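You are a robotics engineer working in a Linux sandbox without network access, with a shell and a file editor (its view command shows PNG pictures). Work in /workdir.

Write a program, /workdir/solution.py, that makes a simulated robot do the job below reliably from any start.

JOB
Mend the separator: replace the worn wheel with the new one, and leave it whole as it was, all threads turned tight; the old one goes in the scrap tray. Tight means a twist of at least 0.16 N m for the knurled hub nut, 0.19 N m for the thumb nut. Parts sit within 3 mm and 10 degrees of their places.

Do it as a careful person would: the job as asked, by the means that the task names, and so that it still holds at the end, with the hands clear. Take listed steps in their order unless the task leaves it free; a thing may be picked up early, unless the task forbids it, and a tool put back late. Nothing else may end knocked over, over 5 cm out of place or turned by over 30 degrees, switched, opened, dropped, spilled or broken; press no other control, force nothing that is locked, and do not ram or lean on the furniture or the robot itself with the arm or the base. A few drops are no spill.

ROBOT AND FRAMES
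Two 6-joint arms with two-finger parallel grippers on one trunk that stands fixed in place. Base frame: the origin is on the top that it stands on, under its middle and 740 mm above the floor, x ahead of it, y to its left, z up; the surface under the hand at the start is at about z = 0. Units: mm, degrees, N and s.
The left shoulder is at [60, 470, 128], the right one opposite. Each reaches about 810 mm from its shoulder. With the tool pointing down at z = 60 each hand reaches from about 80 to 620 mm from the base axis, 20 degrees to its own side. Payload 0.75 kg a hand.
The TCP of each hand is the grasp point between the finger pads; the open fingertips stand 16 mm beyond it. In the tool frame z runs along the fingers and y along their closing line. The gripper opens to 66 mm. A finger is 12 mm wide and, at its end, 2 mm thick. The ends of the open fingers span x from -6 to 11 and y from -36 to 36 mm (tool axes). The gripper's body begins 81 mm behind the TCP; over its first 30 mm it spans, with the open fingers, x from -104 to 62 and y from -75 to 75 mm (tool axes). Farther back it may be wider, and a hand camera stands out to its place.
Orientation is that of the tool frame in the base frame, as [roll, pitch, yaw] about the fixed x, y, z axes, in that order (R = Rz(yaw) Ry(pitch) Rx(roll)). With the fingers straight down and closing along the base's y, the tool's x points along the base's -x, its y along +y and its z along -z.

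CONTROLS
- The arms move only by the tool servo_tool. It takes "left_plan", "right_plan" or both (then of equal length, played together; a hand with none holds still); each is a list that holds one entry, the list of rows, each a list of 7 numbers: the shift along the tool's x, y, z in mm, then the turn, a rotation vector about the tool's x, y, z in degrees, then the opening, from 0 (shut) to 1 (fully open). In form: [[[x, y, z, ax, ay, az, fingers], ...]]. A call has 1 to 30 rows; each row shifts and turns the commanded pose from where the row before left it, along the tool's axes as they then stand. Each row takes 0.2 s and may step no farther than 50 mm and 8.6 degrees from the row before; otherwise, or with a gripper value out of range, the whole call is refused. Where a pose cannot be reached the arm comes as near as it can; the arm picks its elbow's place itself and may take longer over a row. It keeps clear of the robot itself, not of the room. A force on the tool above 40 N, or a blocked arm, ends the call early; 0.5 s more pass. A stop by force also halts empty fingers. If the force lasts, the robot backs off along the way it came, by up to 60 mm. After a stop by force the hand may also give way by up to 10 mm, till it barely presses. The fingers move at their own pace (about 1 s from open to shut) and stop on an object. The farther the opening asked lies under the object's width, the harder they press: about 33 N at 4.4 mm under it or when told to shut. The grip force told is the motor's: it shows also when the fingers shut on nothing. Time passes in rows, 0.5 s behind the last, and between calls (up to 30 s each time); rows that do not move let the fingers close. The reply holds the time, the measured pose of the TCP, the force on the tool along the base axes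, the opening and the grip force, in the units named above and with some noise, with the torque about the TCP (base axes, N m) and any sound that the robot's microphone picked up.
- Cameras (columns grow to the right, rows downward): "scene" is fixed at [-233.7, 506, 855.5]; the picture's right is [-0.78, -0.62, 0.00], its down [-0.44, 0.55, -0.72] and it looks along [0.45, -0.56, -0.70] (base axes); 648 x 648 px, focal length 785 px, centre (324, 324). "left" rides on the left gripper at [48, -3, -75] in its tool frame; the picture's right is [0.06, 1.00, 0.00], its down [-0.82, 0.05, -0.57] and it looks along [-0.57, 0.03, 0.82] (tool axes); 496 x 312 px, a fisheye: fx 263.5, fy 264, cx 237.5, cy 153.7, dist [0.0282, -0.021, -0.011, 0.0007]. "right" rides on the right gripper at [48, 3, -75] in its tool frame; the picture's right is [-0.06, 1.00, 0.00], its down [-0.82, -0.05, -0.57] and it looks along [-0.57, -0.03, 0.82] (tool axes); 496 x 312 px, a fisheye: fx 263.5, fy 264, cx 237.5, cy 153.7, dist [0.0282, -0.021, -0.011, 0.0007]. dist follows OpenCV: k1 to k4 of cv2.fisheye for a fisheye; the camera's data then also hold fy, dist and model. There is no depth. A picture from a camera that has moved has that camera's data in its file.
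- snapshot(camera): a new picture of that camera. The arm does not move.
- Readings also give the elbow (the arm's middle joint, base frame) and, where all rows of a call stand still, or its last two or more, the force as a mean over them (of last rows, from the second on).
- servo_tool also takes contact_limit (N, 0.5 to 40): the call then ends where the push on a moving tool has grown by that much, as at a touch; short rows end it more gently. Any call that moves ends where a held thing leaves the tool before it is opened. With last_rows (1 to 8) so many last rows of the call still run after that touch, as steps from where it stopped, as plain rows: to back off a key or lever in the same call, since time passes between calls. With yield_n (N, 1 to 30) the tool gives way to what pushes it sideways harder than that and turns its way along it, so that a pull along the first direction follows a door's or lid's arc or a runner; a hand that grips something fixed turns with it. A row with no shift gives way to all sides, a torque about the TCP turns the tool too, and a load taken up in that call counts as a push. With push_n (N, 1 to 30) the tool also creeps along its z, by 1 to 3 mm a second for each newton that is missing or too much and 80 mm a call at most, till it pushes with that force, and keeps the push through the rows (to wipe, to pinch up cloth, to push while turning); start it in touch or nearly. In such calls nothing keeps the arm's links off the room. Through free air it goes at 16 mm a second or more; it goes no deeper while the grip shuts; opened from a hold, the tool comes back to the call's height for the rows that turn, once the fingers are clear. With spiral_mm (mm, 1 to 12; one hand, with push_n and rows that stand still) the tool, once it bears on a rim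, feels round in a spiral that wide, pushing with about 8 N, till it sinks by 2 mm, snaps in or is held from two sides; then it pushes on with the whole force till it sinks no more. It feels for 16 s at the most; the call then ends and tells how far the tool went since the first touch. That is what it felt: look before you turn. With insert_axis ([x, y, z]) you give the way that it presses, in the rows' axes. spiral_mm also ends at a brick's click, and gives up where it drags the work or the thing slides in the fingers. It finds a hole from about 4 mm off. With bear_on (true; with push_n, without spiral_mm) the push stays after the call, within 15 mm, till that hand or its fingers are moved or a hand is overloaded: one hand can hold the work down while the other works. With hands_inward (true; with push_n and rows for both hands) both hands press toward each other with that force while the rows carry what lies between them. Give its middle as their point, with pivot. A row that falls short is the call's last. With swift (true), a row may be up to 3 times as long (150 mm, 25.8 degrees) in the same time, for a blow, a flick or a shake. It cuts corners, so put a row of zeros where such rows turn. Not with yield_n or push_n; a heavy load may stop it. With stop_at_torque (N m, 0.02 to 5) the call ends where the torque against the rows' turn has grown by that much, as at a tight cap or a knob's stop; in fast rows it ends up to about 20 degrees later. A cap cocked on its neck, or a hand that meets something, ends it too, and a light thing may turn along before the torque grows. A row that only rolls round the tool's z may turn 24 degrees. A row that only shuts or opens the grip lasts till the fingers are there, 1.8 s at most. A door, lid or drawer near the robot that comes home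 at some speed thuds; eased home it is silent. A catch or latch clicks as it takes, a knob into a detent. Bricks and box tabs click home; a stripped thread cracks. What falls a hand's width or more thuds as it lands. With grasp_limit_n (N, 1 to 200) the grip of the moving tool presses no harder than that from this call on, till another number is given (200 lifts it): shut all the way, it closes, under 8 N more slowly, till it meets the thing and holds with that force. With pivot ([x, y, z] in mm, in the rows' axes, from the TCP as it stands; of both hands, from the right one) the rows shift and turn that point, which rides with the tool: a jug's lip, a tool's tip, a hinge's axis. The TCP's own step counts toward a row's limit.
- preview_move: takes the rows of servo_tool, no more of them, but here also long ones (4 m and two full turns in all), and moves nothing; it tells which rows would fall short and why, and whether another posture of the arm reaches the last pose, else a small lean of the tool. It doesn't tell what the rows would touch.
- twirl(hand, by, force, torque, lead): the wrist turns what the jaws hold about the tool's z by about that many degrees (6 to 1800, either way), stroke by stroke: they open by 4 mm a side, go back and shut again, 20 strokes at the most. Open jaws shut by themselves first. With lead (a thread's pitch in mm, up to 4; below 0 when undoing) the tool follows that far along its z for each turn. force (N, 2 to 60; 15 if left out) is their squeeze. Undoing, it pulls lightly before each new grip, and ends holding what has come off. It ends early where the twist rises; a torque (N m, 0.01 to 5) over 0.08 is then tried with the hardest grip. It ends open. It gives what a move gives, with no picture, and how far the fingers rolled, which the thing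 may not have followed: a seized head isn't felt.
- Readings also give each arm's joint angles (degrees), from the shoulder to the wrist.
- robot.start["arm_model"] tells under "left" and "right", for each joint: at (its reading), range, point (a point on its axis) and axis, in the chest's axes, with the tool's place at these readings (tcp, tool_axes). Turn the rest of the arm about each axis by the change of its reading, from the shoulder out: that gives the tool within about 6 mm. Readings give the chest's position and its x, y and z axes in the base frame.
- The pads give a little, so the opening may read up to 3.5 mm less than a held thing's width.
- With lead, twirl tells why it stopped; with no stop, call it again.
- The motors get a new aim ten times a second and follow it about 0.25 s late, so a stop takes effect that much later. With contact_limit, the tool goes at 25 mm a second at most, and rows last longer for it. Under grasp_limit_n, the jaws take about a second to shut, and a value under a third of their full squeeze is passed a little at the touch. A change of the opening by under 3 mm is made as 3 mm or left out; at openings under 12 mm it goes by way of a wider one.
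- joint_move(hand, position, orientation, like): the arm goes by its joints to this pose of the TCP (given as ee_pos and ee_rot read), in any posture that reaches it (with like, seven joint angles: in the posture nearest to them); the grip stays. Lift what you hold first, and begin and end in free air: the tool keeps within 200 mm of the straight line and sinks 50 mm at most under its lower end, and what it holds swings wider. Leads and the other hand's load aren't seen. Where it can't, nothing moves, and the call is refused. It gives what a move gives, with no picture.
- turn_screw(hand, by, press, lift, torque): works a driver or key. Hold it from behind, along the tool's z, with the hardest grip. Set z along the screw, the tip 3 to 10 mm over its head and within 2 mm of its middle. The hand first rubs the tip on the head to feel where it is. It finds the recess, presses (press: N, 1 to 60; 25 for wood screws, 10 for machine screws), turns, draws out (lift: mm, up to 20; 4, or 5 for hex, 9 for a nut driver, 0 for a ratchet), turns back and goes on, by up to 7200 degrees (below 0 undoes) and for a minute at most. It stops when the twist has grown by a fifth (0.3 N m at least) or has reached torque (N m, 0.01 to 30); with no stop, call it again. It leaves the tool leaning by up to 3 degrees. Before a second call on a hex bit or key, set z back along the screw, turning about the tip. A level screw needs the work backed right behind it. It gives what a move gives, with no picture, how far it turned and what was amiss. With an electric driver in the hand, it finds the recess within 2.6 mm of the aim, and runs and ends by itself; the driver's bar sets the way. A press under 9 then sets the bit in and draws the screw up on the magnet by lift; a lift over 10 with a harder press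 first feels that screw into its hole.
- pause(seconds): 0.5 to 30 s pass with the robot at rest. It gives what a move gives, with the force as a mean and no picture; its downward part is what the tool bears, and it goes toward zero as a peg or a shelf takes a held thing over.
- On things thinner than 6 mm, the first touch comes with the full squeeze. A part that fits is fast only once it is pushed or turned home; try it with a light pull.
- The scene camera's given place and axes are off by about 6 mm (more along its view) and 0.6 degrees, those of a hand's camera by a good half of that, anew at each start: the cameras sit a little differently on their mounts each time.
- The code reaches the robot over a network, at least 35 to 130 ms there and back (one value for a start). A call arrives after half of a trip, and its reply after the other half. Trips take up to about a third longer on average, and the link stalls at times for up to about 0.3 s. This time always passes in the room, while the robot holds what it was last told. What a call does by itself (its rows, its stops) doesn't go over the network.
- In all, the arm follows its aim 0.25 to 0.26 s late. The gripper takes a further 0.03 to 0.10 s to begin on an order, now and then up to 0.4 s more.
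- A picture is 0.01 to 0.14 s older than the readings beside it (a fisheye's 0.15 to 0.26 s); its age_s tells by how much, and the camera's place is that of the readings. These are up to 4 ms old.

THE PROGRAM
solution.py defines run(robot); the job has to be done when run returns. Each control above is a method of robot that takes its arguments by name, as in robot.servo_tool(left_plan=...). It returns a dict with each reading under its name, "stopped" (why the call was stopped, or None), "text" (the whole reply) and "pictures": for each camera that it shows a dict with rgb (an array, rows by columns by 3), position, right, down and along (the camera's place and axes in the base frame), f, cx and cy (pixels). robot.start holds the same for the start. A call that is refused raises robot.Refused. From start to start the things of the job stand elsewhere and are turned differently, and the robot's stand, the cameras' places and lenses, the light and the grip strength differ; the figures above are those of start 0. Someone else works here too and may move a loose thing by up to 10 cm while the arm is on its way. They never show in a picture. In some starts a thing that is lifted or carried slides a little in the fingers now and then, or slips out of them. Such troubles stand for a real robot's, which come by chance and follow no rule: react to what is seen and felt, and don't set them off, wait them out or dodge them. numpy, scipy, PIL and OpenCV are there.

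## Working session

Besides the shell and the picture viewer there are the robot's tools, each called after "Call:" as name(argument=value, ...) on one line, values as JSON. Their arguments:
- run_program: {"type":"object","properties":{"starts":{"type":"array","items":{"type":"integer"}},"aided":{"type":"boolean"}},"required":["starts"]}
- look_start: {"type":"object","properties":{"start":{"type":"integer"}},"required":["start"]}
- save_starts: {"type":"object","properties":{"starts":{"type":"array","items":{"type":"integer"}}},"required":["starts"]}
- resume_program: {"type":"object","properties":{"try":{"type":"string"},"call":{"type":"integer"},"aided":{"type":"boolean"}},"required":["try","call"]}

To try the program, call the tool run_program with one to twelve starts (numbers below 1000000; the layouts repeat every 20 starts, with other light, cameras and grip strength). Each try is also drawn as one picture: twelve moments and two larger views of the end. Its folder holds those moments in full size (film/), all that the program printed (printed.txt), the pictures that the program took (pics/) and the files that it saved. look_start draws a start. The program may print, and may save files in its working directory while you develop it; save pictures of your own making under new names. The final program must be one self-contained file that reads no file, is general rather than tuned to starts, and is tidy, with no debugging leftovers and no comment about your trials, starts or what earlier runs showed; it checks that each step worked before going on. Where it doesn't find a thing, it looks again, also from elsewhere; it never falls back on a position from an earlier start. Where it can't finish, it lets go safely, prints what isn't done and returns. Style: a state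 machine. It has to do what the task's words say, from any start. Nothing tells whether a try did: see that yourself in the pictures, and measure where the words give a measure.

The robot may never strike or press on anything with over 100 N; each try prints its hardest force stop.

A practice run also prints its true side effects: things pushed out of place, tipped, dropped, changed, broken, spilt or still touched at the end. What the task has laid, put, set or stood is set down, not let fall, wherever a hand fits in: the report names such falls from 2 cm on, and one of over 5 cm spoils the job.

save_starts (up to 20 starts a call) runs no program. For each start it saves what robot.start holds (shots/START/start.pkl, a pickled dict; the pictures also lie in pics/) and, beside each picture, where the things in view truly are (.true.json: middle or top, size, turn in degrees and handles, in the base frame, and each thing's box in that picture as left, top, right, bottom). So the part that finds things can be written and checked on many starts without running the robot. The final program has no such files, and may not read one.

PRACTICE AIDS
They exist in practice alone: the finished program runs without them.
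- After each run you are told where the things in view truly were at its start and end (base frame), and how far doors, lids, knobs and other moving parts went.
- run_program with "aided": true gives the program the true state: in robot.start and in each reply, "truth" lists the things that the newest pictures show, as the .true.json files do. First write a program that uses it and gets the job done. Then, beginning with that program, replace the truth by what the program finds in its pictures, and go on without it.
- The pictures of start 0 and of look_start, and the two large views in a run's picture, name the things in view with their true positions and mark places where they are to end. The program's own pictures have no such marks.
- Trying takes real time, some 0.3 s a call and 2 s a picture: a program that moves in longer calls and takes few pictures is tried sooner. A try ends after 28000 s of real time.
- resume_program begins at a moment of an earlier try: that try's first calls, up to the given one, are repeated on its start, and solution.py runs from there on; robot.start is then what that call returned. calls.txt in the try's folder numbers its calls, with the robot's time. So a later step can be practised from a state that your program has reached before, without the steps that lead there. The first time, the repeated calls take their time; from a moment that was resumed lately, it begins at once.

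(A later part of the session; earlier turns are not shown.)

```bash
cd /workdir; ls; ls src dev; wc -l src/*
```

```text
dev
pics
runs
shots
solution.py
src
src_v0
src_v1
start0
dev:
base0.py
build.py
bundle0.py
ed.py
edge0.py
finger0.py
hooks.py
kin0.py
lib.py
lib_v1.py
mont.py
off.py
py
trace.py
util.py
x1.py
x2.py
x3.py
x_common.py

src:
a_head.py
b_geom.py
c_shape.py
d_parts.py
e_vision.py
f_arm.py
g_bench.py
h_job.py
   15 src/a_head.py
  109 src/b_geom.py
  128 src/c_shape.py
  183 src/d_parts.py
  231 src/e_vision.py
  310 src/f_arm.py
  455 src/g_bench.py
  428 src/h_job.py
 1859 total
```

```bash
cd /workdir; cat src/a_head.py src/b_geom.py src/c_shape.py src/d_parts.py
```

```text
"""Mend the screw separator: take it apart, change the wheel, and build it up again.

The hand cameras do all the measuring. Edge models of the separator, of its parts and of the
robot's own fingers are fitted to their pictures; the same fits calibrate each arm's joints and
camera mount. Units are mm, degrees, N and s; a pose is a 4 x 4 matrix.
"""
from collections import Counter
from dataclasses import dataclass
from functools import cached_property, partial
from itertools import chain, islice, product

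import cv2
import numpy as np
from scipy.spatial.transform import Rotation


# ---------------------------------------------------------------------------------- geometry

def rot(turn):
    """Rotation matrix of a rotation vector."""
    return cv2.Rodrigues(np.radians(np.asarray(turn, float)))[0]


def rotvec(matrix):
    return Rotation.from_matrix(matrix[:3, :3]).as_rotvec(degrees=True)


def pose(place=(0, 0, 0), turn=(0, 0, 0)):
    matrix = np.eye(4)
    matrix[:3, :3] = rot(turn)
    matrix[:3, 3] = place
    return matrix


def upright(place, yaw=0.0):
    return pose(place, (0, 0, yaw))


def hand_down(place, yaw=0.0, tilt=(0, 0, 0)):
    """Tool pose with the fingers down; at yaw 0 its camera looks ahead of the robot."""
    return upright(place, yaw) @ np.diag([-1.0, 1.0, -1.0, 1.0]) @ pose(turn=tilt)


def inverse(matrix):
    out = np.eye(4)
    out[:3, :3] = matrix[:3, :3].T
    out[:3, 3] = -matrix[:3, :3].T @ matrix[:3, 3]
    return out


def carry(matrix, points):
    return np.asarray(points, float) @ matrix[:3, :3].T + matrix[:3, 3]


def shifted(matrix, shift=(0, 0, 0), turn=(0, 0, 0)):
    """The pose moved along, and turned in place about, the axes of the frame it is given in."""
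    out = matrix.copy()
    out[:3, :3] = rot(turn) @ matrix[:3, :3]
    out[:3, 3] += shift
    return out


def difference(to, start):
    """Shift and turn that lead from one pose to another, for `shifted`."""
    return np.r_[to[:3, 3] - start[:3, 3], rotvec(to[:3, :3] @ start[:3, :3].T)]


def wrap(angle, period=360.0):
    return (angle + period / 2) % period - period / 2


def yaw_of(matrix):
    """Turn about the vertical, of an upright thing or of a hand that points down."""
    return float(np.degrees(np.arctan2(-matrix[0, 1], matrix[1, 1])))


def lean_of(matrix):
    return float(np.degrees(np.arccos(np.clip(matrix[2, 2], -1, 1))))


def tilt_of(tool):
    """The `tilt` that `hand_down` takes to give this pose."""
    return rotvec(inverse(hand_down((0, 0, 0), yaw_of(tool))) @ tool)


def norm(vector):
    return np.linalg.norm(vector, axis=-1)


def unit(vector):
    return vector / (norm(vector)[..., None] + 1e-12)


class Lens:
    """Pinhole or fisheye projection; `error` is focal length in percent and centre in pixels."""

    def __init__(self, data, error=(0.0, 0.0, 0.0)):
        self.focal = np.array([data["f"], data.get("fy", data["f"])]) * (1 + error[0] / 100)
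        self.centre = np.array([data["cx"] + error[1], data["cy"] + error[2]])
        self.bend = data["dist"] if data.get("model") == "fisheye" else None

    def _stretch(self, angle):
        square, k = angle * angle, self.bend
        return 1 + square * (k[0] + square * (k[1] + square * (k[2] + square * k[3])))

    def project(self, points):
        if self.bend is None:
            return points[..., :2] / np.maximum(points[..., 2:], 1.0) * self.focal + self.centre
        radius = np.hypot(points[..., 0], points[..., 1]) + 1e-9
        angle = np.minimum(np.arctan2(radius, points[..., 2]), 1.4)
        scale = angle * self._stretch(angle) / radius
        return points[..., :2] * scale[..., None] * self.focal + self.centre

    def rays(self, pixels):
        flat = (np.asarray(pixels, float) - self.centre) / self.focal
        if self.bend is None:
            return unit(np.concatenate([flat, np.ones_like(flat[..., :1])], -1))
        radius = norm(flat) + 1e-9
        angle = radius
        for _ in range(6):
            angle = radius / self._stretch(angle)
        side = flat * (np.sin(angle) / radius)[..., None]
        return np.concatenate([side, np.cos(angle)[..., None]], -1)


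# ------------------------------------------------------------------------------- edge models

GREY, RED, WARM, COLD = range(4)            # picture channels in which an edge is sought
ANY, FAR, NEAR = 0, -1, 1                   # on which side an edge counts, for an eye above it
DARK, BLACK, EITHER = (GREY, -1), (RED, -1), (GREY, 0)
AMBER, BLUE, DULL = (WARM, 1), (COLD, 1), (WARM, -1)


class Shape:
    """A rigid thing: points on its edges, and solids that hide what lies behind them.

    An edge's `look` is a channel and whether its inner side is higher (1) or lower (-1) in it.
    """

    def __init__(self):
        self.edges = np.zeros((0, 13))      # point, tangent, outward, channel, sign, side, weight
        self.walls = []                     # upright cylinders, whose outline depends on the eye
        self.drums = []
        self.boxes = []

    @staticmethod
    def _rows(points, tangents, outward, look, side, weight):
        rows = np.empty((len(points), 13))
        rows[:, 0:3], rows[:, 3:6], rows[:, 6:9] = points, tangents, outward
        rows[:, 9:] = (*look, side, weight)
        return rows

    @classmethod
    def _straight(cls, start, end, outward, look, side, weight, step):
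        start, end = np.array(start, float), np.array(end, float)
        count = max(2, int(norm(end - start) / step))
        points = start + np.outer((np.arange(count) + 1) / (count + 1), end - start)
        return cls._rows(points, unit(end - start), outward, look, side, weight)

    def line(self, start, end, outward, look, side=ANY, weight=1.0, step=4.0):
        rows = self._straight(start, end, outward, look, side, weight, step)
        self.edges = np.vstack([self.edges, rows])
        return self

    def rim(self, radius, z, look, side=ANY, at=(0, 0), weight=1.0):
        count = int(np.clip(3 * radius + 6, 12, 64))
        angle = (np.arange(count) + 0.5) * 2 * np.pi / count
        outward = np.stack([np.cos(angle), np.sin(angle), 0 * angle], 1)
        rows = self._rows(np.r_[at, z] + radius * outward, np.cross((0, 0, 1), outward), outward,
                          look, side, weight)
        self.edges = np.vstack([self.edges, rows])
        return self

    def frame(self, half_x, half_y, z, look, side=ANY, weight=1.0, corner=0.0):
        for s in (1, -1):
            x, y, cut = s * half_x, s * half_y, s * corner
            self.line((x, cut - y, z), (x, y - cut, z), (s, 0, 0), look, side, weight)
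            self.line((cut - x, y, z), (x - cut, y, z), (0, s, 0), look, side, weight)
        return self

    def wall(self, radius, low, high, look, at=(0, 0), weight=1.0):
        self.walls.append((np.array(at, float), radius, low, high, look, weight))
        return self

    def drum(self, radius, low, high, at=(0, 0)):
        self.drums.append((*at, radius, low, high))
        return self

    def box(self, low, high):
        self.boxes.append((np.array(low, float), np.array(high, float)))
        return self

    def outline(self, eye):
        """The edge points that count when the thing is seen from `eye`."""
        way = eye - self.edges[:, :3]
        facing = (way * self.edges[:, 6:9]).sum(1) * way[:, 2]
        parts = [self.edges[self.edges[:, 11] * facing >= 0]]
        for at, radius, low, high, look, weight in self.walls:
            away = eye[:2] - at
            if norm(away) > 1.6 * radius:
                for s in (1, -1):
                    angle = np.arctan2(away[1], away[0]) + s * np.arccos(radius / norm(away))
                    outward = np.array([np.cos(angle), np.sin(angle), 0])
                    foot = at + radius * outward[:2]
                    parts.append(self._straight((*foot, low), (*foot, high), outward, look, ANY,
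                                                weight, 3.5))
        return np.vstack(parts)

    def hides(self, points, eye, grow=-0.4):
        """Which points lie behind this thing's solids, these grown by `grow`."""
        way = eye - points + 1e-9
        hidden = np.zeros(len(points), bool)
        for x, y, radius, low, high in self.drums:
            off = points[:, :2] - (x, y)
            a, b = (way[:, :2] ** 2).sum(1), (off * way[:, :2]).sum(1)
            root = np.sqrt(np.maximum(b * b - a * ((off ** 2).sum(1) - (radius + grow) ** 2), 0))
            ends = (np.array([[low - grow], [high + grow]]) - points[:, 2]) / way[:, 2]
            enter = np.maximum(np.maximum((-b - root) / a, ends.min(0)), 0)
            hidden |= enter < np.minimum(np.minimum((root - b) / a, ends.max(0)), 1)
        for low, high in self.boxes:
            ends = np.stack([(low - grow - points) / way, (high + grow - points) / way])
            hidden |= np.maximum(ends.min(0).max(1), 0) < np.minimum(ends.max(0).min(1), 1)
        return hidden

    def gap(self, points):
        """The least distance from any of the points to this thing's solids."""
        gaps = [norm(np.maximum(np.maximum(low - points, points - high), 0)) for low, high in self.boxes]
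        for x, y, radius, low, high in self.drums:
            aside = norm(points[:, :2] - (x, y)) - radius
            beyond = np.maximum(low - points[:, 2], points[:, 2] - high)
            gaps.append(np.hypot(np.maximum(aside, 0), np.maximum(beyond, 0)))
        return float(np.min(gaps))

    @cached_property
    def radius(self):
        return float(norm(self.corners[:, :2]).max())

    @cached_property
    def middle(self):
        return np.array([0, 0, self.corners[:, 2].max() / 2])

    @cached_property
    def corners(self):
        """Points all round the lower and upper edges of the solids."""
        angle = np.arange(12) * np.pi / 6
        points = [np.c_[x + radius * np.cos(angle), y + radius * np.sin(angle), np.full(12, z)]
                  for x, y, radius, *heights in self.drums for z in heights]
        for low, high in self.boxes:
            counts = np.ceil((high - low) / 14).astype(int) + 1
            points.append(np.stack(np.meshgrid(*map(np.linspace, low, high, counts)), -1).reshape(-1, 3))
        return np.vstack(points)


TIP = 16.0                                  # the fingertips stand this far beyond the TCP
FULL_OPEN = 66.0
# Corners of a finger in the tool frame, with y counted outward from its gripping face.
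FINGER_TIP = np.array([(-0.89, -0.1, 16.03), (6.58, -0.06, 16.06)])
FINGER_BACK = np.array([(-24.55, 6.51, -48.64), (-0.89, -0.1, 16.03)])
FINGER_FRONT = np.array([(7.94, -0.16, 20.91), (18.74, 24.22, -34.06)])


def finger_points(points, opening, side):
    return (points + (0, opening / 2, 0)) * (1, side, 1)


def fingers_shape(opening):
    shape = Shape()
    for s in (1, -1):
        shape.line(*finger_points(FINGER_TIP, opening, s), (0, -s, 0), DARK, step=1.2)
        shape.line(*finger_points(FINGER_BACK, opening, s), (0, -s, 0), DARK, step=3.0)
        shape.line(*finger_points(FINGER_FRONT, opening, s), (0, s, 0), DARK, step=3.0)
    return shape


def hand_points(opening):
    """Points on the gripper's body, its camera and its fingers (tool frame)."""
    points = [(x, y, z) for x in np.linspace(-104, 62, 15) for y in np.linspace(-75, 75, 13)
              for z in (-81, -93, -105, -119) if z == -81 or x in (-104, 62) or abs(y) == 75]
    points += [(x, y, -62) for x in (36, 54, 72) for y in (-24, -8, 8, 24)]
    for up in range(0, 97, 8):
        thick = 2 + 0.44 * up
        points += [(x, s * (opening / 2 + y), TIP - up) for s in (1, -1) for y in (0, thick / 2, thick)
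                   for x in (-1 - 0.3 * up, 3, 7 + 0.22 * up)]
    return np.array(points, float)


# Each thing has its origin in the middle of its underside.

POST = 52.0                                 # the guard's two posts stand this far from the spindle
STUD_TOP, SPINDLE_TOP, PIN_TOP, PLATE_TOP = 126.5, 92.5, 58.5, 50.0
PIN_ARM = 22.0                              # the drive pin stands this far toward the robot
TRAY_FLOOR = 4.0


def base_shape():
    shape = Shape().box((-47.3, -72, 0), (47.3, 72, 49.6)).drum(4, 50, SPINDLE_TOP)
    shape.box((-8, -92, 0), (8, 92, 8)).box((-72, -56, 18), (-47, -44, 32)).box((29, -6, 48), (92, 6, 64))
    shape.frame(47.3, 72.05, 49.6, EITHER, FAR).frame(47.3, 72.05, 49.6, EITHER, NEAR, 0.6)
    for y in (POST, -POST):
        shape.drum(7, 50, 112, (0, y)).drum(3, 112, STUD_TOP, (0, y))
        shape.wall(6.9, 52, 110, EITHER, (0, y), 0.4)
    return shape


def guard_shape():
    shape = Shape().box((-27.7, -67.8, 0.4), (27.7, 67.8, 5.2)).drum(8.7, 14, 24.1).drum(6.5, 5, 14)
    shape.frame(27.65, 67.8, 5.2, AMBER, FAR).frame(27.65, 67.8, 0.45, AMBER, NEAR)
    return shape.rim(8.67, 24.1, BLACK, FAR).wall(8.67, 14, 24, BLACK)


def thumb_nut_shape():
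    shape = Shape().drum(12.3, 4.7, 16).drum(8, 0, 5).wall(12.6, 5, 16, BLACK)
    shape.rim(12.3, 16, BLACK, FAR).rim(12.3, 4.7, BLACK, NEAR).rim(8, 0, BLACK, NEAR, weight=0.3)
    return shape.rim(3.22, 16, DARK, weight=2).rim(3.22, 0, DARK, weight=2)


def hub_nut_shape():
    shape = Shape().drum(14.2, 0, 16).wall(14.7, 0, 16, EITHER, weight=0.7)
    for z, side in ((16, NEAR), (0, FAR)):
        shape.rim(4.25, z, DARK, weight=2.5).rim(14.15, z, EITHER, side)
        shape.rim(14.4, z, EITHER, -side, weight=0.5)
    return shape


def collar_shape():
    shape = Shape().drum(12.3, 0, 11).wall(12.5, 0, 11, BLUE)
    for z, side in ((11, NEAR), (0, FAR)):
        shape.rim(4.6, z, (COLD, -1), weight=0.7).rim(12.5, z, EITHER, side).rim(12.5, z, BLUE, -side)
    return shape


def wheel_shape(radius, slots=False):
    shape = Shape().drum(27.7, 0, 10).drum(14.8, 10, 22).wall(radius, 0, 10, AMBER)
    shape.rim(4.5, 22, DARK, weight=1.5).rim(4.5, 0, DARK, weight=1.5).rim(15.15, 22, EITHER, weight=0.6)
    shape.rim(radius, 10, AMBER, FAR).rim(radius - 0.4, 0, AMBER, NEAR)
    shape.rim(radius, 10, EITHER, NEAR, weight=0.5).rim(radius, 0, EITHER, FAR, weight=0.5)
    if slots:
        shape.rim(2.5, 10, DARK, at=(-PIN_ARM, 0))
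        for yaw in np.arange(22.5, 360, 45):
            for s in (1, -1):
                ends = carry(upright((0, 0, 10), yaw), [(23.5, s, 0), (28, s, 0)])
                shape.line(*ends, rot((0, 0, yaw)) @ (0, s, 0), DULL, weight=0.7)
    return shape


def tray_shape():
    shape = Shape().box((-50, -65, 0), (50, 65, TRAY_FLOOR))
    for s in (1, -1):
        shape.box((56 * s - 3, -74, 12), (56 * s + 3, 74, 30)).box((-59, 71 * s - 3, 12), (59, 71 * s + 3, 30))
    return shape.frame(53.3, 68.4, 29.8, DARK, corner=8).frame(58.6, 73.6, 29.8, DARK, weight=0.6, corner=12)


def leaflet_shape():
    """The room that is left to the leaflet behind the separator, in the separator's frame."""
    shape = Shape()
    for z in range(0, 270, 30):
        shape.box((95 + 0.4 * z, -150, z), (230, 150, z + 30))
    return shape


def trunk_shape(shoulders):
    """The robot's camera pole and the feet of its arms."""
    shape = Shape().drum(51, 0, 58).drum(33, 58, 97)
    for z in range(97, 500, 30):
        shape.drum(19, z, z + 30, (-0.3 * (z - 90), 0))
    for x, y, _ in shoulders:
        shape.drum(110, 0, 15, (x, y)).drum(70, 0, 180, (x, y))
    return shape


SEATED, LOOSE, ASTRAY, HELD, SCRAPPED, LOST = "seated", "loose", "astray", "held", "scrapped", "lost"
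ANY_TURN = tuple(sorted(range(-165, 181, 15), key=abs))
WHEEL_TURNS = (-60, 60, -75, 75, -90, 90, -105, 105, -120)      # fingers clear of both posts


@dataclass(eq=False)
class Part:
    """A loose thing, and what is known of its whereabouts."""

    name: str
    shape: Shape
    seat: tuple = (0, 0, 0)                 # its place, in the separator's frame
    hold: float = 0.0                       # the TCP's height over its origin, and its width there
    width: float = 0.0
    turns: tuple = ANY_TURN                 # the hand's yaws on it, the best first
    period: float = 0.0                     # the turn after which it looks alike; 0 if it is round
    leans: tuple = (0,)                     # how far from upright it can come to rest
    pitch: float = 0.0                      # of a nut's thread, and the twist that makes it tight
    twist: float = 0.0
    plain: Shape = None                     # its shape without the marks that tell its turn
    colour: tuple = ((0, -300), (999, 300))     # the least and most that `View.colour` may give
    where: str = SEATED
    pose: np.ndarray = None
    tight: bool = False

    @property
    def peg(self):
        return STUD_TOP if self.seat[2] > SPINDLE_TOP else SPINDLE_TOP

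    @property
    def done(self):
        return self.where == SEATED and (self.tight or not self.pitch)

    def middle(self, placed):
        return carry(placed, self.shape.middle)

    def grounded(self, placed, level=0.0):
        """The pose, raised or sunk till the part touches a level."""
        return shifted(placed, (0, 0, level - carry(placed, self.shape.corners)[:, 2].min()))

    def rests(self, lean, yaw=0.0):
        """Its poses on the table at one lean, with its middle over the origin."""
        if lean % 180:
            yaws = np.arange(0, 180 if self.leans[-1] == 90 == lean else 360, 18)
        else:
            yaws = yaw + (np.arange(-90, 90, 7.5) if self.period == 180 else np.zeros(1))
        turned = [upright((0, 0, 0), one) @ pose(turn=(0, lean, 0)) for one in yaws]
        return [self.grounded(shifted(one, -self.middle(one))) for one in turned]

    def grasp(self, placed, yaw, above=0.0):
        """The tool's pose on it, upright: a nut lies near the wrist's axis, all else amid the pads."""
        tool = hand_down(placed[:3, 3] + (0, 0, self.hold + above), yaw)
        return tool @ pose((-0.6 if self.pitch else -2.5, 0, 0))

    def pinch(self, placed, yaw, tilt):
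        """A tool pose on it however it lies, and the width that the fingers find there."""
        tool = hand_down((0, 0, 0), yaw, (0, tilt, 0))
        _, across, along = placed[:3, 2] @ tool[:3, :3]
        height, width = self.hold - TIP + 3, self.width
        if abs(across) > 0.7:
            height, width = self.shape.middle[2], 2 * self.shape.middle[2]
        elif along > -0.4 and self.shape.drums[0][2] > self.width / 2 + 2:
            height, width = 5.0, 2 * self.shape.drums[0][2]
        tool[:3, 3] = carry(placed, (0, 0, height))
        return tool @ pose((-2.8, 0, 3 - TIP)), width
```

```bash
cd /workdir; cat src/e_vision.py
```

```text
# ------------------------------------------------------------------------------------ vision

class Picture:
    """A picture, balanced to a grey table, in the channels that the edge models use."""

    def __init__(self, data):
        self.data = {key: value for key, value in data.items() if key != "rgb"}
        rgb = data["rgb"].astype(np.float32)
        self.height, self.width = rgb.shape[:2]
        level = rgb.mean(2)
        plain = (np.ptp(rgb, axis=2) < 0.25 * level) & (level > 0.8 * np.percentile(level, 60))
        if plain.sum() > 500:
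            rgb *= 130 / np.median(rgb[plain], axis=0)
        self.rgb = rgb
        warm = 300 * (rgb[..., 0] - rgb[..., 2]) / (rgb.sum(2) + 30)
        self.channels = [rgb.mean(2), rgb[..., 0].copy(), warm, -warm]
        self.blocked = np.zeros(rgb.shape[:2], np.uint8)
        self._slopes = {}

    def block_fingers(self, lens, from_tool, opening, margin=3):
        """Mark the pixels that the hand's own fingers fill."""
        self.blocked[:] = 0
        for s in (1, -1):
            back, front = (lens.project(carry(from_tool, np.linspace(*finger_points(line, opening, s), 12)))
                           for line in (FINGER_BACK, FINGER_FRONT))
            outer = self.width * (0.5 + s)
            corners = [*back, *front, (outer, front[-1, 1] - 12), (outer, 2 * self.height),
                       back[0] + 4 * (back[0] - back[1])]
            cv2.fillPoly(self.blocked, [np.round(corners).astype(np.int32)], 1)
        self.blocked = cv2.dilate(self.blocked, np.ones((2 * margin + 1,) * 2))

    def _index(self, pixels):
        index = np.clip(np.round(pixels), 0, (self.width - 1, self.height - 1)).astype(int)
        return index[..., 1], index[..., 0]

    def shows(self, pixels, fingers=False):
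        inside = ((pixels > 3) & (pixels < (self.width - 4, self.height - 4))).all(-1)
        return inside if fingers else inside & (self.blocked[self._index(pixels)] == 0)

    def at(self, image, pixels):
        return image[self._index(pixels)]

    def agreement(self, edges, pixels, normals, blur=1.4):
        """How well the picture's slope at these pixels suits the edges, from 0 to 1."""
        result = np.zeros(pixels.shape[:-1])
        for channel in np.unique(edges[:, 9]).astype(int):
            if (channel, blur) not in self._slopes:
                soft = cv2.GaussianBlur(self.channels[channel], (0, 0), blur)
                slope = np.stack(np.gradient(soft)[::-1], -1)
                self._slopes[channel, blur] = slope / (norm(slope)[..., None] + 3.5 / blur)
            mine = edges[:, 9] == channel
            fall = -(self.at(self._slopes[channel, blur], pixels[..., mine, :]) * normals[mine]).sum(-1)
            sign = edges[mine, 10]
            result[..., mine] = np.where(sign == 0, np.abs(fall), np.maximum(sign * fall, 0)) ** 2
        return result

    def find_edges(self, edges, pixels, normals, reach):
        """Offset and strength of the best edge along each normal, within `reach` pixels."""
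        steps = np.arange(-reach - 1.5, reach + 1.51, 0.5)
        across = normals[:, None, ::-1] * (-1, 1)
        profile = np.zeros((len(pixels), len(steps)))
        for channel in np.unique(edges[:, 9]).astype(int):
            mine = edges[:, 9] == channel
            path = pixels[mine, None] + steps[:, None] * normals[mine, None]
            for side in (-1, 0, 1):
                where = (path + side * across[mine]).astype(np.float32)
                profile[mine] += cv2.remap(self.channels[channel], where, None, cv2.INTER_CUBIC,
                                           borderMode=cv2.BORDER_REPLICATE) / 3
        fall = (profile[:, :-4] - profile[:, 4:]) / 2
        fall = np.where(edges[:, 10:11] == 0, np.abs(fall), fall * edges[:, 10:11])
        before, here, after, steps = fall[:, :-2], fall[:, 1:-1], fall[:, 2:], steps[3:-3]
        peak = (here >= before) & (here > after) & (here > 2.0)
        merit = peak * np.minimum(here, 25) * np.exp(-0.5 * (steps / (0.6 * reach)) ** 2)
        best = np.arange(len(merit)), merit.argmax(1)
        bend = np.minimum(before[best] - 2 * here[best] + after[best], -1e-6)
        offset = steps[best[1]] + np.clip(0.25 * (before[best] - after[best]) / bend, -0.5, 0.5)
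        return offset, here[best] * peak[best]


def seen_edges(picture, lens, things, index):
    """Visible edge points of one of the things, with their pixels and outward normals.

    A thing is a shape with its pose in the camera's frame; a shape without solids is the fingers.
    """
    shape, placed = things[index]
    edges = shape.outline(inverse(placed)[:3, 3])
    points = carry(placed, edges[:, :3])
    pixels = lens.project(points)
    keep = np.ones(len(edges), bool)
    if picture is not None:
        keep = picture.shows(pixels, fingers=not shape.drums and not shape.boxes)
    for number, (other, where) in enumerate(things):
        back = inverse(where)
        keep &= ~other.hides(carry(back, points), back[:3, 3], -0.4 if number == index else 0.6)
    edges, pixels = edges[keep], pixels[keep]
    along, outward = (lens.project(carry(placed, edges[:, :3] + 0.2 * edges[:, k:k + 3])) - pixels
                      for k in (3, 6))
    normals = unit(along[:, ::-1] * (1, -1))
    return edges, pixels, normals * np.where((normals * outward).sum(1) < 0, -1, 1)[:, None]


def grid(*spans):
    """All combinations of (half width, step) spans, one a row."""
    axes = [np.arange(-round(half / step), round(half / step) + 1) * step for half, step in spans]
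    return np.stack(np.meshgrid(*axes, indexing="ij"), -1).reshape(-1, len(spans)).astype(float)


def fit_edges(picture, scene, mean, covariance, start=None, reaches=(5, 4, 3, 2, 2), fitted=None):
    """Fit the unknowns of `scene` to a picture, under a Gaussian prior.

    `scene` maps the unknowns to a lens and a list of things; the first `fitted` of these are
    measured, and the rest only hide them. Gives the unknowns, their covariance, and for each
    measured thing the share of its edge points that were found, and their number.
    """
    prior = np.linalg.inv(covariance)
    x = np.array(mean if start is None else start, float)
    information, support = prior, []
    for reach in reaches:
        lens, things = scene(x)
        found, support = [], []
        for index in range(len(things) if fitted is None else fitted):
            edges, pixels, normals = seen_edges(picture, lens, things, index)
            if len(edges) == 0:
                support.append((0.0, 0))
                continue
            offset, strength = picture.find_edges(edges, pixels, normals, reach)
            weight = np.minimum(strength / 10, 1) * edges[:, 12]
            found.append((index, edges[:, :3], pixels + offset[:, None] * normals, normals, weight))
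            hit = (strength > 3) & (np.abs(offset) < 1.0)
            support.append((float(hit @ edges[:, 12] / edges[:, 12].sum()), len(edges)))
        if not found:
            break

        def misfit(values):
            lens, things = scene(values)
            return np.concatenate([((lens.project(carry(things[i][1], points)) - goal) * normals).sum(1)
                                   for i, points, goal, normals, _ in found])

        error = misfit(x)
        slope = np.stack([(misfit(x + step) - error) / 0.01 for step in 0.01 * np.eye(len(x))], 1)
        trust = np.concatenate([entry[4] for entry in found]) / (0.4 * reach) ** 2
        change = np.zeros(len(x))
        for _ in range(5):
            weight = trust / (1 + ((error + slope @ change) / (0.22 * reach)) ** 2)
            information = prior + slope.T @ (slope * weight[:, None])
            change = -np.linalg.solve(information, slope.T @ (weight * error) + prior @ (x - mean))
        x = x + change
    return x, np.linalg.inv(information), support


class View:
    """A picture with its lens and its camera's pose. Things are shapes with base-frame poses."""

    def __init__(self, picture, lens, camera):
        self.picture, self.lens, self.camera = picture, lens, camera
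        self.to_camera = inverse(camera)

    def near(self, things):
        return [(shape, self.to_camera @ placed) for shape, placed in things]

    def scores(self, things, shifts, blur=1.4, most=400, anywhere=False):
        """How well the first thing lies on the picture at each of these shifts, from 0 to 1."""
        things = self.near(things)
        edges, _, normals = seen_edges(None if anywhere else self.picture, self.lens, things, 0)
        if len(edges) < 8:
            return np.zeros(len(shifts))
        edges, normals = edges[::len(edges) // most + 1], normals[::len(edges) // most + 1]
        points = carry(things[0][1], edges[:, :3]) + (shifts @ self.camera[:3, :3])[:, None]
        pixels = self.lens.project(points)
        weight = self.picture.shows(pixels, fingers=not anywhere) * edges[:, 12]
        total = (self.picture.agreement(edges, pixels, normals, blur) * weight).sum(1)
        return total / np.maximum(weight.sum(1), 0.75 * edges[:, 12].sum())

    def search(self, shape, centre, reach, rests, count=3):
        """The likeliest of these poses, moved to within `reach` of a point, as (score, pose)."""
        grain = min(shape.radius / 14, 4.5)
        tile = min(2 * reach, max(90.0, 1.6 * shape.radius))
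        found = []
        for middle in centre + grid(*[(max(reach - tile / 2, 0), tile)] * 2, (0, 1)):
            ahead = carry(self.to_camera, middle)
            if ahead[2] < 0.4 * norm(ahead) or norm(middle - centre) > reach + tile / 2:
                continue
            size = norm(ahead) / self.lens.focal[0]
            blur = max(1.4, round(0.7 * grain / size))
            shifts = grid(*[(tile / 2, 1.3 * blur * size)] * 2, (0, 1))
            pixels = self.lens.project(carry(self.to_camera, middle + shifts))
            shifts = shifts[self.picture.shows(pixels, fingers=True)]
            for rest in rests if len(shifts) else ():
                scores = self.scores([(shape, shifted(rest, middle))], shifts, blur, 60, True)
                found.append((float(scores.max()), shifted(rest, middle + shifts[scores.argmax()])))
        best = []
        for score, placed in sorted(found, key=lambda entry: -entry[0]):
            apart = all(norm(placed[:3, 3] - other[:3, 3]) > shape.radius for _, other in best)
            if apart and len(best) < count:
                best.append((score, placed))
        return best

    def colour(self, shape, placed):
        """How bright, and how brassy, most of a thing looks; glare pales brass, and brightens it."""
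        inside = shape.middle + 0.7 * (shape.corners - shape.middle)
        pixels = self.lens.project(carry(self.to_camera @ placed, inside))
        if self.picture.shows(pixels).any():
            pixels = pixels[self.picture.shows(pixels)]
        grey, warm = (np.median(self.picture.at(self.picture.channels[k], pixels)) for k in (GREY, WARM))
        return np.array([grey, warm + grey / 4])

    def best_turn(self, shape, placed, turns):
        """The pose, turned about its own axis to lie best on the picture."""
        poses = [placed @ upright((0, 0, 0), turn) for turn in turns]
        return max(poses, key=lambda one: self.scores([(shape, one)], np.zeros((1, 3)))[0])

    def fit(self, shape, guess, spread, others=(), start=None, pivot=None, reaches=(6, 4, 3, 2, 2)):
        """A thing's pose, and the share of its edges that bear it out.

        `spread` tells how far it may be shifted along, and turned about, the axes of the pose
        `pivot`, which are otherwise those of the base at the guess.
        """
        pivot = pose(guess[:3, 3]) if pivot is None else pivot
        others, local = self.near(others), inverse(pivot) @ guess

        def placed(x):
            return pivot @ pose(x[:3], x[3:]) @ local

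        first = np.zeros(6) if start is None else np.r_[start, 0, 0, 0]
        x, _, support = fit_edges(self.picture,
                                  lambda x: (self.lens, [(shape, self.to_camera @ placed(x)), *others]),
                                  np.zeros(6), np.diag(np.square(spread)), first, reaches, fitted=1)
        share, count = support[0]
        whole = len(seen_edges(None, self.lens, self.near([(shape, placed(x))]), 0)[0])
        return placed(x), share * min(1.0, count / (0.55 * whole + 1))
```

```bash
cd /workdir; cat src/f_arm.py
```

```text
# -------------------------------------------------------------------------------------- arms

JOINTS = [0, 1, 3, 4, 5, 6]                 # the six of the seven listed joints that move
FRICTION = np.array([0.27, 0.64, 0.4, 0.17, 0.17, 0.22])    # how far each joint trails its command
DROOP = np.array([0, 0.55, -0.1, 0, 0.2, 0])                # and how far gravity takes it beyond it
WRIST_LIMIT = 165.0
NEAREST = {"left": 200.0, "right": 275.0}   # to the shoulder; a wall stands behind the right elbow

# An arm's calibration: its parts, and how far each may lie from nought before anything is seen.
OFFSETS, SAG, STAND = slice(0, 6), slice(6, 8), slice(8, 11)
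MOUNT_SHIFT, MOUNT_TURN, LENS, SITE = slice(11, 14), slice(14, 17), slice(17, 20), slice(20, 23)
SPREAD = np.r_[1, 1.2, 1.2, 2.5, 2, 2.5, 0.4, 0.4, 1.5, 0.2, 0.2,
               3, 3, 6, 0.4, 0.4, 0.4, 0.6, 1.5, 1.5, 20, 20, 10]
SLACK = np.array([0.3, 0.3, 0.3, 0.1, 0.1, 0.1])         # what is left in any single picture


class Trouble(Exception):
    """A step can't be finished."""


def camera_pose(data):
    placed = pose(data["position"])
    axes = np.array([data["right"], data["down"], data["along"]], float).T
    placed[:3, :3] = Rotation.from_matrix(axes).as_matrix()
    return placed


class Arm:
    """One arm with its camera. Poses are true ones, as far as the calibration knows them."""

    def __init__(self, robot, side):
        self.robot, self.side = robot, side
        start = robot.start
        model = start["arm_model"][side]
        chest = np.array(start["chest position"], float)
        self.axes = unit(np.array(model["axis"], float)[JOINTS])
        self.points = np.array(model["point"], float)[JOINTS] + chest
        self.zero = np.array(model["at"], float)[JOINTS]
        self.limits = np.array(model["range"], float)[JOINTS]
        self.tool = pose(np.array(model["tcp"]) + chest)
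        self.tool[:3, :3] = Rotation.from_matrix(np.array(model["tool_axes"]).T).as_matrix()
        _, self.shoulder, elbow, _, wrist, _ = self.points
        self.upper_arm, self.forearm = norm(elbow - self.shoulder), norm(wrist - elbow)
        self.hand_length = norm(self.tool[:3, 3] - wrist)
        data = start["pictures"][side]
        self.lens_data = {key: value for key, value in data.items() if key != "rgb"}
        self.nominal_mount = inverse(self.read_pose(start)) @ camera_pose(data)
        self.values = np.zeros(len(SPREAD))
        self.covariance = np.diag(SPREAD ** 2)
        self.calibrated = False
        self.grip, self.span = 1.0, 0.0         # the opening asked for; the width last gripped
        self.load, self.offset = None, None     # the part held, and its pose in the tool's frame
        self.take(start)
        self.command = self.joints.copy()

    # kinematics

    def chain(self, joints):
        """Tool pose at these joint angles, and how it moves with each of them."""
        placed, axes, points = np.eye(4), [], []
        for axis, point, angle in zip(self.axes, self.points, joints - self.zero):
            axes.append(placed[:3, :3] @ axis)
            points.append(placed[:3, :3] @ point + placed[:3, 3])
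            link = pose(turn=axis * angle)
            link[:3, 3] = point - link[:3, :3] @ point
            placed = placed @ link
        placed = placed @ self.tool
        axes = np.array(axes)
        return placed, np.vstack([np.radians(np.cross(axes, placed[:3, 3] - points)).T, axes.T])

    def true_pose(self, joints, values=None):
        values = self.values if values is None else values
        lever = self.chain(joints)[1][2, 1:3]
        bent = joints + values[OFFSETS]
        bent[1:3] += values[SAG] * (lever + (7.5, 5.0)) / 3
        rise, roll, pitch = values[STAND]
        return pose((0, 0, rise), (roll, pitch, 0)) @ self.chain(bent)[0]

    def solve(self, target, joints):
        """Joint angles near `joints` that give a pose."""
        for _ in range(40):
            error = difference(target, self.true_pose(joints))
            if norm(error) < 0.01:
                return joints
            slope = self.chain(joints)[1]
            step = np.linalg.solve(slope.T @ slope + 1e-3 * np.eye(6), slope.T @ error)
            joints = joints + step * min(1.0, 15 / np.abs(step).max())
        raise Trouble(f"the {self.side} hand can't reach {np.round(target[:3, 3])}")

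    def bearing(self, place):
        return float(np.degrees(np.arctan2(place[1] - self.shoulder[1], place[0] - self.shoulder[0])))

    def wrist(self, placed):
        """How far the wrist is turned in a pose, counted as its yaw is."""
        return wrap(yaw_of(placed) - self.bearing(placed[:3, 3]))

    def within_reach(self, tool, spare=9.0):
        """The pose, moved level to the nearest place where the arm can take it up."""
        way = carry(tool, (0, 0, -self.hand_length)) - self.shoulder
        farthest = np.sqrt(max((self.upper_arm + self.forearm - spare) ** 2 - way[2] ** 2, 300.0 ** 2))
        reach = np.clip(norm(way[:2]), NEAREST[self.side], farthest)
        return shifted(tool, np.r_[unit(way[:2]) * reach - way[:2], 0])

    def reaches(self, target, spare=17.0):
        """Whether the arm can take up a pose, with something to spare in all its joints."""
        if (norm(self.within_reach(target, spare)[:3, 3] - target[:3, 3]) > 0.1
                or abs(self.wrist(target)) > WRIST_LIMIT - 8 - 0.8 * norm(tilt_of(target))):
            return False
        way = carry(target, (0, 0, -self.hand_length)) - self.shoulder
        cosine = (self.forearm ** 2 + way @ way - self.upper_arm ** 2) / (2 * self.forearm * norm(way))
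        slope = np.arcsin(unit(way)[2]) - np.arccos(np.clip(cosine, -1, 1))
        bend = np.degrees(np.arccos(np.r_[np.cos(slope) * unit(way[:2]), np.sin(slope)] @ target[:3, 2]))
        return 25 < bend < self.limits[4, 1] - 10

    # readings

    def read_pose(self, reply):
        placed = pose(reply[self.side + "_ee_pos"])
        placed[:3, :3] = Rotation.from_euler("xyz", reply[self.side + "_ee_rot"], degrees=True).as_matrix()
        return placed

    def take(self, reply):
        """Note the readings of a reply. The read pose tells the joints more finely than their own."""
        rough = np.array(reply[self.side + "_joint angles"], float)[JOINTS]
        placed, slope = self.chain(rough)
        trust = slope.T * (100, 100, 100, 400, 400, 400)
        error = difference(self.read_pose(reply), placed)
        self.joints = rough + np.linalg.solve(trust @ slope + 100 * np.eye(6), trust @ error)
        self.opening = reply[self.side + "_opening"]
        self.force = np.array(reply[self.side + "_wrist_force"], float)
        self.moment = np.array(reply[self.side + "_moment"], float)
        self.stopped, self.text = reply["stopped"], reply["text"]

    @property
    def pose(self):
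        return self.true_pose(self.joints)

    @property
    def place(self):
        return self.pose[:3, 3]

    @property
    def load_pose(self):
        return self.pose @ self.offset

    @property
    def trail(self):
        """How far the command is ahead of each joint, within what friction can hold."""
        return np.clip(self.command - self.joints, -1.15 * FRICTION, 1.15 * FRICTION)

    def mount(self, values):
        return self.nominal_mount @ pose(values[MOUNT_SHIFT], values[MOUNT_TURN])

    # motion

    def play(self, rows, pressing=False, **options):
        """Run rows with the present grip. The command is taken to stay near the joints, unless
        the hand is pressing on something."""
        rows = [[*map(float, row), float(np.clip(self.grip, 0, 1))] for row in rows]
        for first in range(0, len(rows), 30):
            plan = {self.side + "_plan": [rows[first:first + 30]]}
            self.take(self.robot.servo_tool(**plan, **options))
            if self.stopped:
                break
        stopped = self.stopped
        if stopped or "push_n" in options or "out of reach" in self.text:
            self.command = self.joints + DROOP
        elif not pressing:
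            self.command = self.joints + self.trail
        surprise = stopped and "asked" not in stopped and "spiral_mm" not in options
        if self.load and surprise:
            self.take(self.robot.pause(seconds=0.5))
        if self.load and self.opening < self.span - 5:
            part, self.load = self.load, None
            part.where, part.pose = LOST, self.load_pose
            raise Trouble(f"the {part.name} has slipped out of the fingers")
        if surprise:
            raise Trouble(stopped)

    def rows_to(self, goals, step):
        """Servo rows that lead the command through these joint angles on straight lines."""
        rows, here = [], self.chain(self.command)[0]
        for goal in goals:
            start = here
            way = difference(self.chain(goal)[0], start)
            count = int(np.ceil(max(norm(way[:3]) / step, norm(way[3:]) / 8.3, 1e-6)))
            for share in np.arange(1, count + 1) / count:
                there = shifted(start, share * way[:3], share * way[3:])
                row = inverse(here) @ there
                rows.append([*row[:3, 3], *rotvec(row)])
                here = there
        self.command = goals[-1]
        return rows

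    def lead(self, heading):
        """How far the command must be ahead for the joints to go this way."""
        sign = np.sign(heading) * (np.abs(heading) > 0.02)
        return np.where((sign == 0) | (self.trail * sign > FRICTION), self.trail, FRICTION * sign)

    def move(self, *targets, step=32.0, rest=0, **options):
        """Go through the poses on straight lines, leading each joint by its friction."""
        path, here = [self.joints], self.pose
        for target in targets:
            way = difference(target, here)
            for share in (0.25, 0.75, 1.0):
                path.append(self.solve(shifted(here, share * way[:3], share * way[3:]), path[-1]))
            here = target
        goals = [path[0] + self.lead(path[1] - path[0])]
        goals += [path[k] + self.lead(path[k] - path[k - 1]) for k in range(3, len(path), 3)]
        self.play(self.rows_to(goals, step) + [np.zeros(6)] * rest, **options)

    def settle(self, target, within=0.7, height=1.2, tries=5):
        """Correct the pose until it lies this near the target, sideways and in height.

        The last millimetres are left to the elbow and the wrist, which stick the least.
        """
        for _ in range(tries):
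            error = difference(target, self.pose)
            if norm(error[:2]) < within and abs(error[2]) < height and norm(error[3:]) < 1.6:
                return
            slope = self.chain(self.joints)[1]
            change = np.r_[0, 0, np.linalg.lstsq(slope[[0, 1, 2, 5], 2:], error[[0, 1, 2, 5]], 0.001)[0]]
            if norm(error - slope @ change) > 1.4:
                change = np.linalg.solve(slope, error)
            goal = self.joints + change + self.lead(change * (np.abs(change) > 0.06))
            self.play(self.rows_to([goal], 8) + [np.zeros(6)])

    def nudge(self, shift, step=3.0, **options):
        """Shift the command, whether or not the hand can follow."""
        slope = self.chain(self.command)[1]
        goal = self.command + np.linalg.solve(slope, np.r_[shift, 0, 0, 0])
        self.play(self.rows_to([goal], step), pressing=True, **options)

    def roll(self, turn, step=24.0, rest=0, **options):
        """Turn the wrist alone, anticlockwise as seen from above."""
        count = max(1, int(np.ceil(abs(turn) / step)))
        self.command = self.command + np.r_[0, 0, 0, 0, 0, turn * np.sign(self.axes[5, 2])]
        self.play([(0, 0, 0, 0, 0, -turn / count)] * count + [np.zeros(6)] * rest, **options)

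    def lower(self, target, floor, limit=6.0):
        """Go down toward a pose till the hand meets something; a stop above `floor` is tried twice."""
        for _ in range(4):
            before = self.place[2]
            self.move(target, step=3.5, contact_limit=limit)
            if not self.stopped or self.place[2] < floor or self.place[2] > before - 1:
                return

    def push(self, force, **options):
        """Go on along the fingers till the hand bears on something with this force; then ease off."""
        self.play([np.zeros(6)] * (2 if options else 14), push_n=force, **options)
        if not self.stopped:                # a stop at a touch takes all strain out of the command
            self.play([(0, 0, 1.5, 0, 0, 0)] * 4, contact_limit=1.0)

    def open(self, width=FULL_OPEN, **options):
        self.load = None
        self.grip = width / FULL_OPEN
        self.play([np.zeros(6)], **options)

    def shut(self, force=200):
        self.grip = 0.0
        self.play([np.zeros(6)] * 2, grasp_limit_n=force)
        self.span = self.opening

    # seeing

    def view(self, data=None):
        picture = Picture(data or self.robot.snapshot(camera=self.side)["pictures"][self.side])
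        lens, mount = Lens(self.lens_data, self.values[LENS]), self.mount(self.values)
        picture.block_fingers(lens, inverse(mount), self.opening)
        return View(picture, lens, self.pose @ mount)

    def learn(self, picture, things, start, reaches=(6, 4, 3, 2, 2)):
        """Improve the calibration on a picture, if most of the edges sought are found in it.

        `things` maps the calibration and the tool's pose to shapes with their base-frame poses.
        """
        known = len(self.values)
        memory = {}

        def scene(x):
            key = x[:STAND.stop].tobytes()
            if key not in memory:
                memory[key] = self.true_pose(self.joints, x)
            tool = shifted(memory[key], x[known:known + 3], x[known + 3:])
            to_camera = inverse(tool @ self.mount(x))
            return (Lens(self.lens_data, x[LENS]),
                    [(shape, to_camera @ placed) for shape, placed in things(x, tool)])

        covariance = np.diag(np.r_[self.values * 0, SLACK] ** 2)
        covariance[:known, :known] = self.covariance
        x, covariance, support = fit_edges(picture, scene, np.r_[self.values, np.zeros(6)], covariance,
                                           np.r_[start, np.zeros(6)], reaches)
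        shares, counts = np.array(support).T
        if counts.sum() < 50 or shares @ counts < 0.65 * counts.sum():
            return False
        self.values = x[:known]
        self.covariance = covariance[:known, :known] + np.diag((0.004 * SPREAD * (SPREAD < 10)) ** 2)
        return True

    def find_fingers(self, data=None):
        """Calibrate the camera's mount on the open fingers."""
        view, shape = self.view(data), fingers_shape(self.opening)
        view.picture.blocked[:] = 0
        shifts = grid((11, 1), (11, 1), (18, 2))
        scores = view.scores([(shape, self.pose)], shifts @ view.camera[:3, :3].T)
        start = self.values.copy()
        start[MOUNT_SHIFT] -= shifts[scores.argmax()]
        return self.learn(view.picture, lambda values, tool: [(shape, tool)], start, (5, 4, 3, 2, 2))
```

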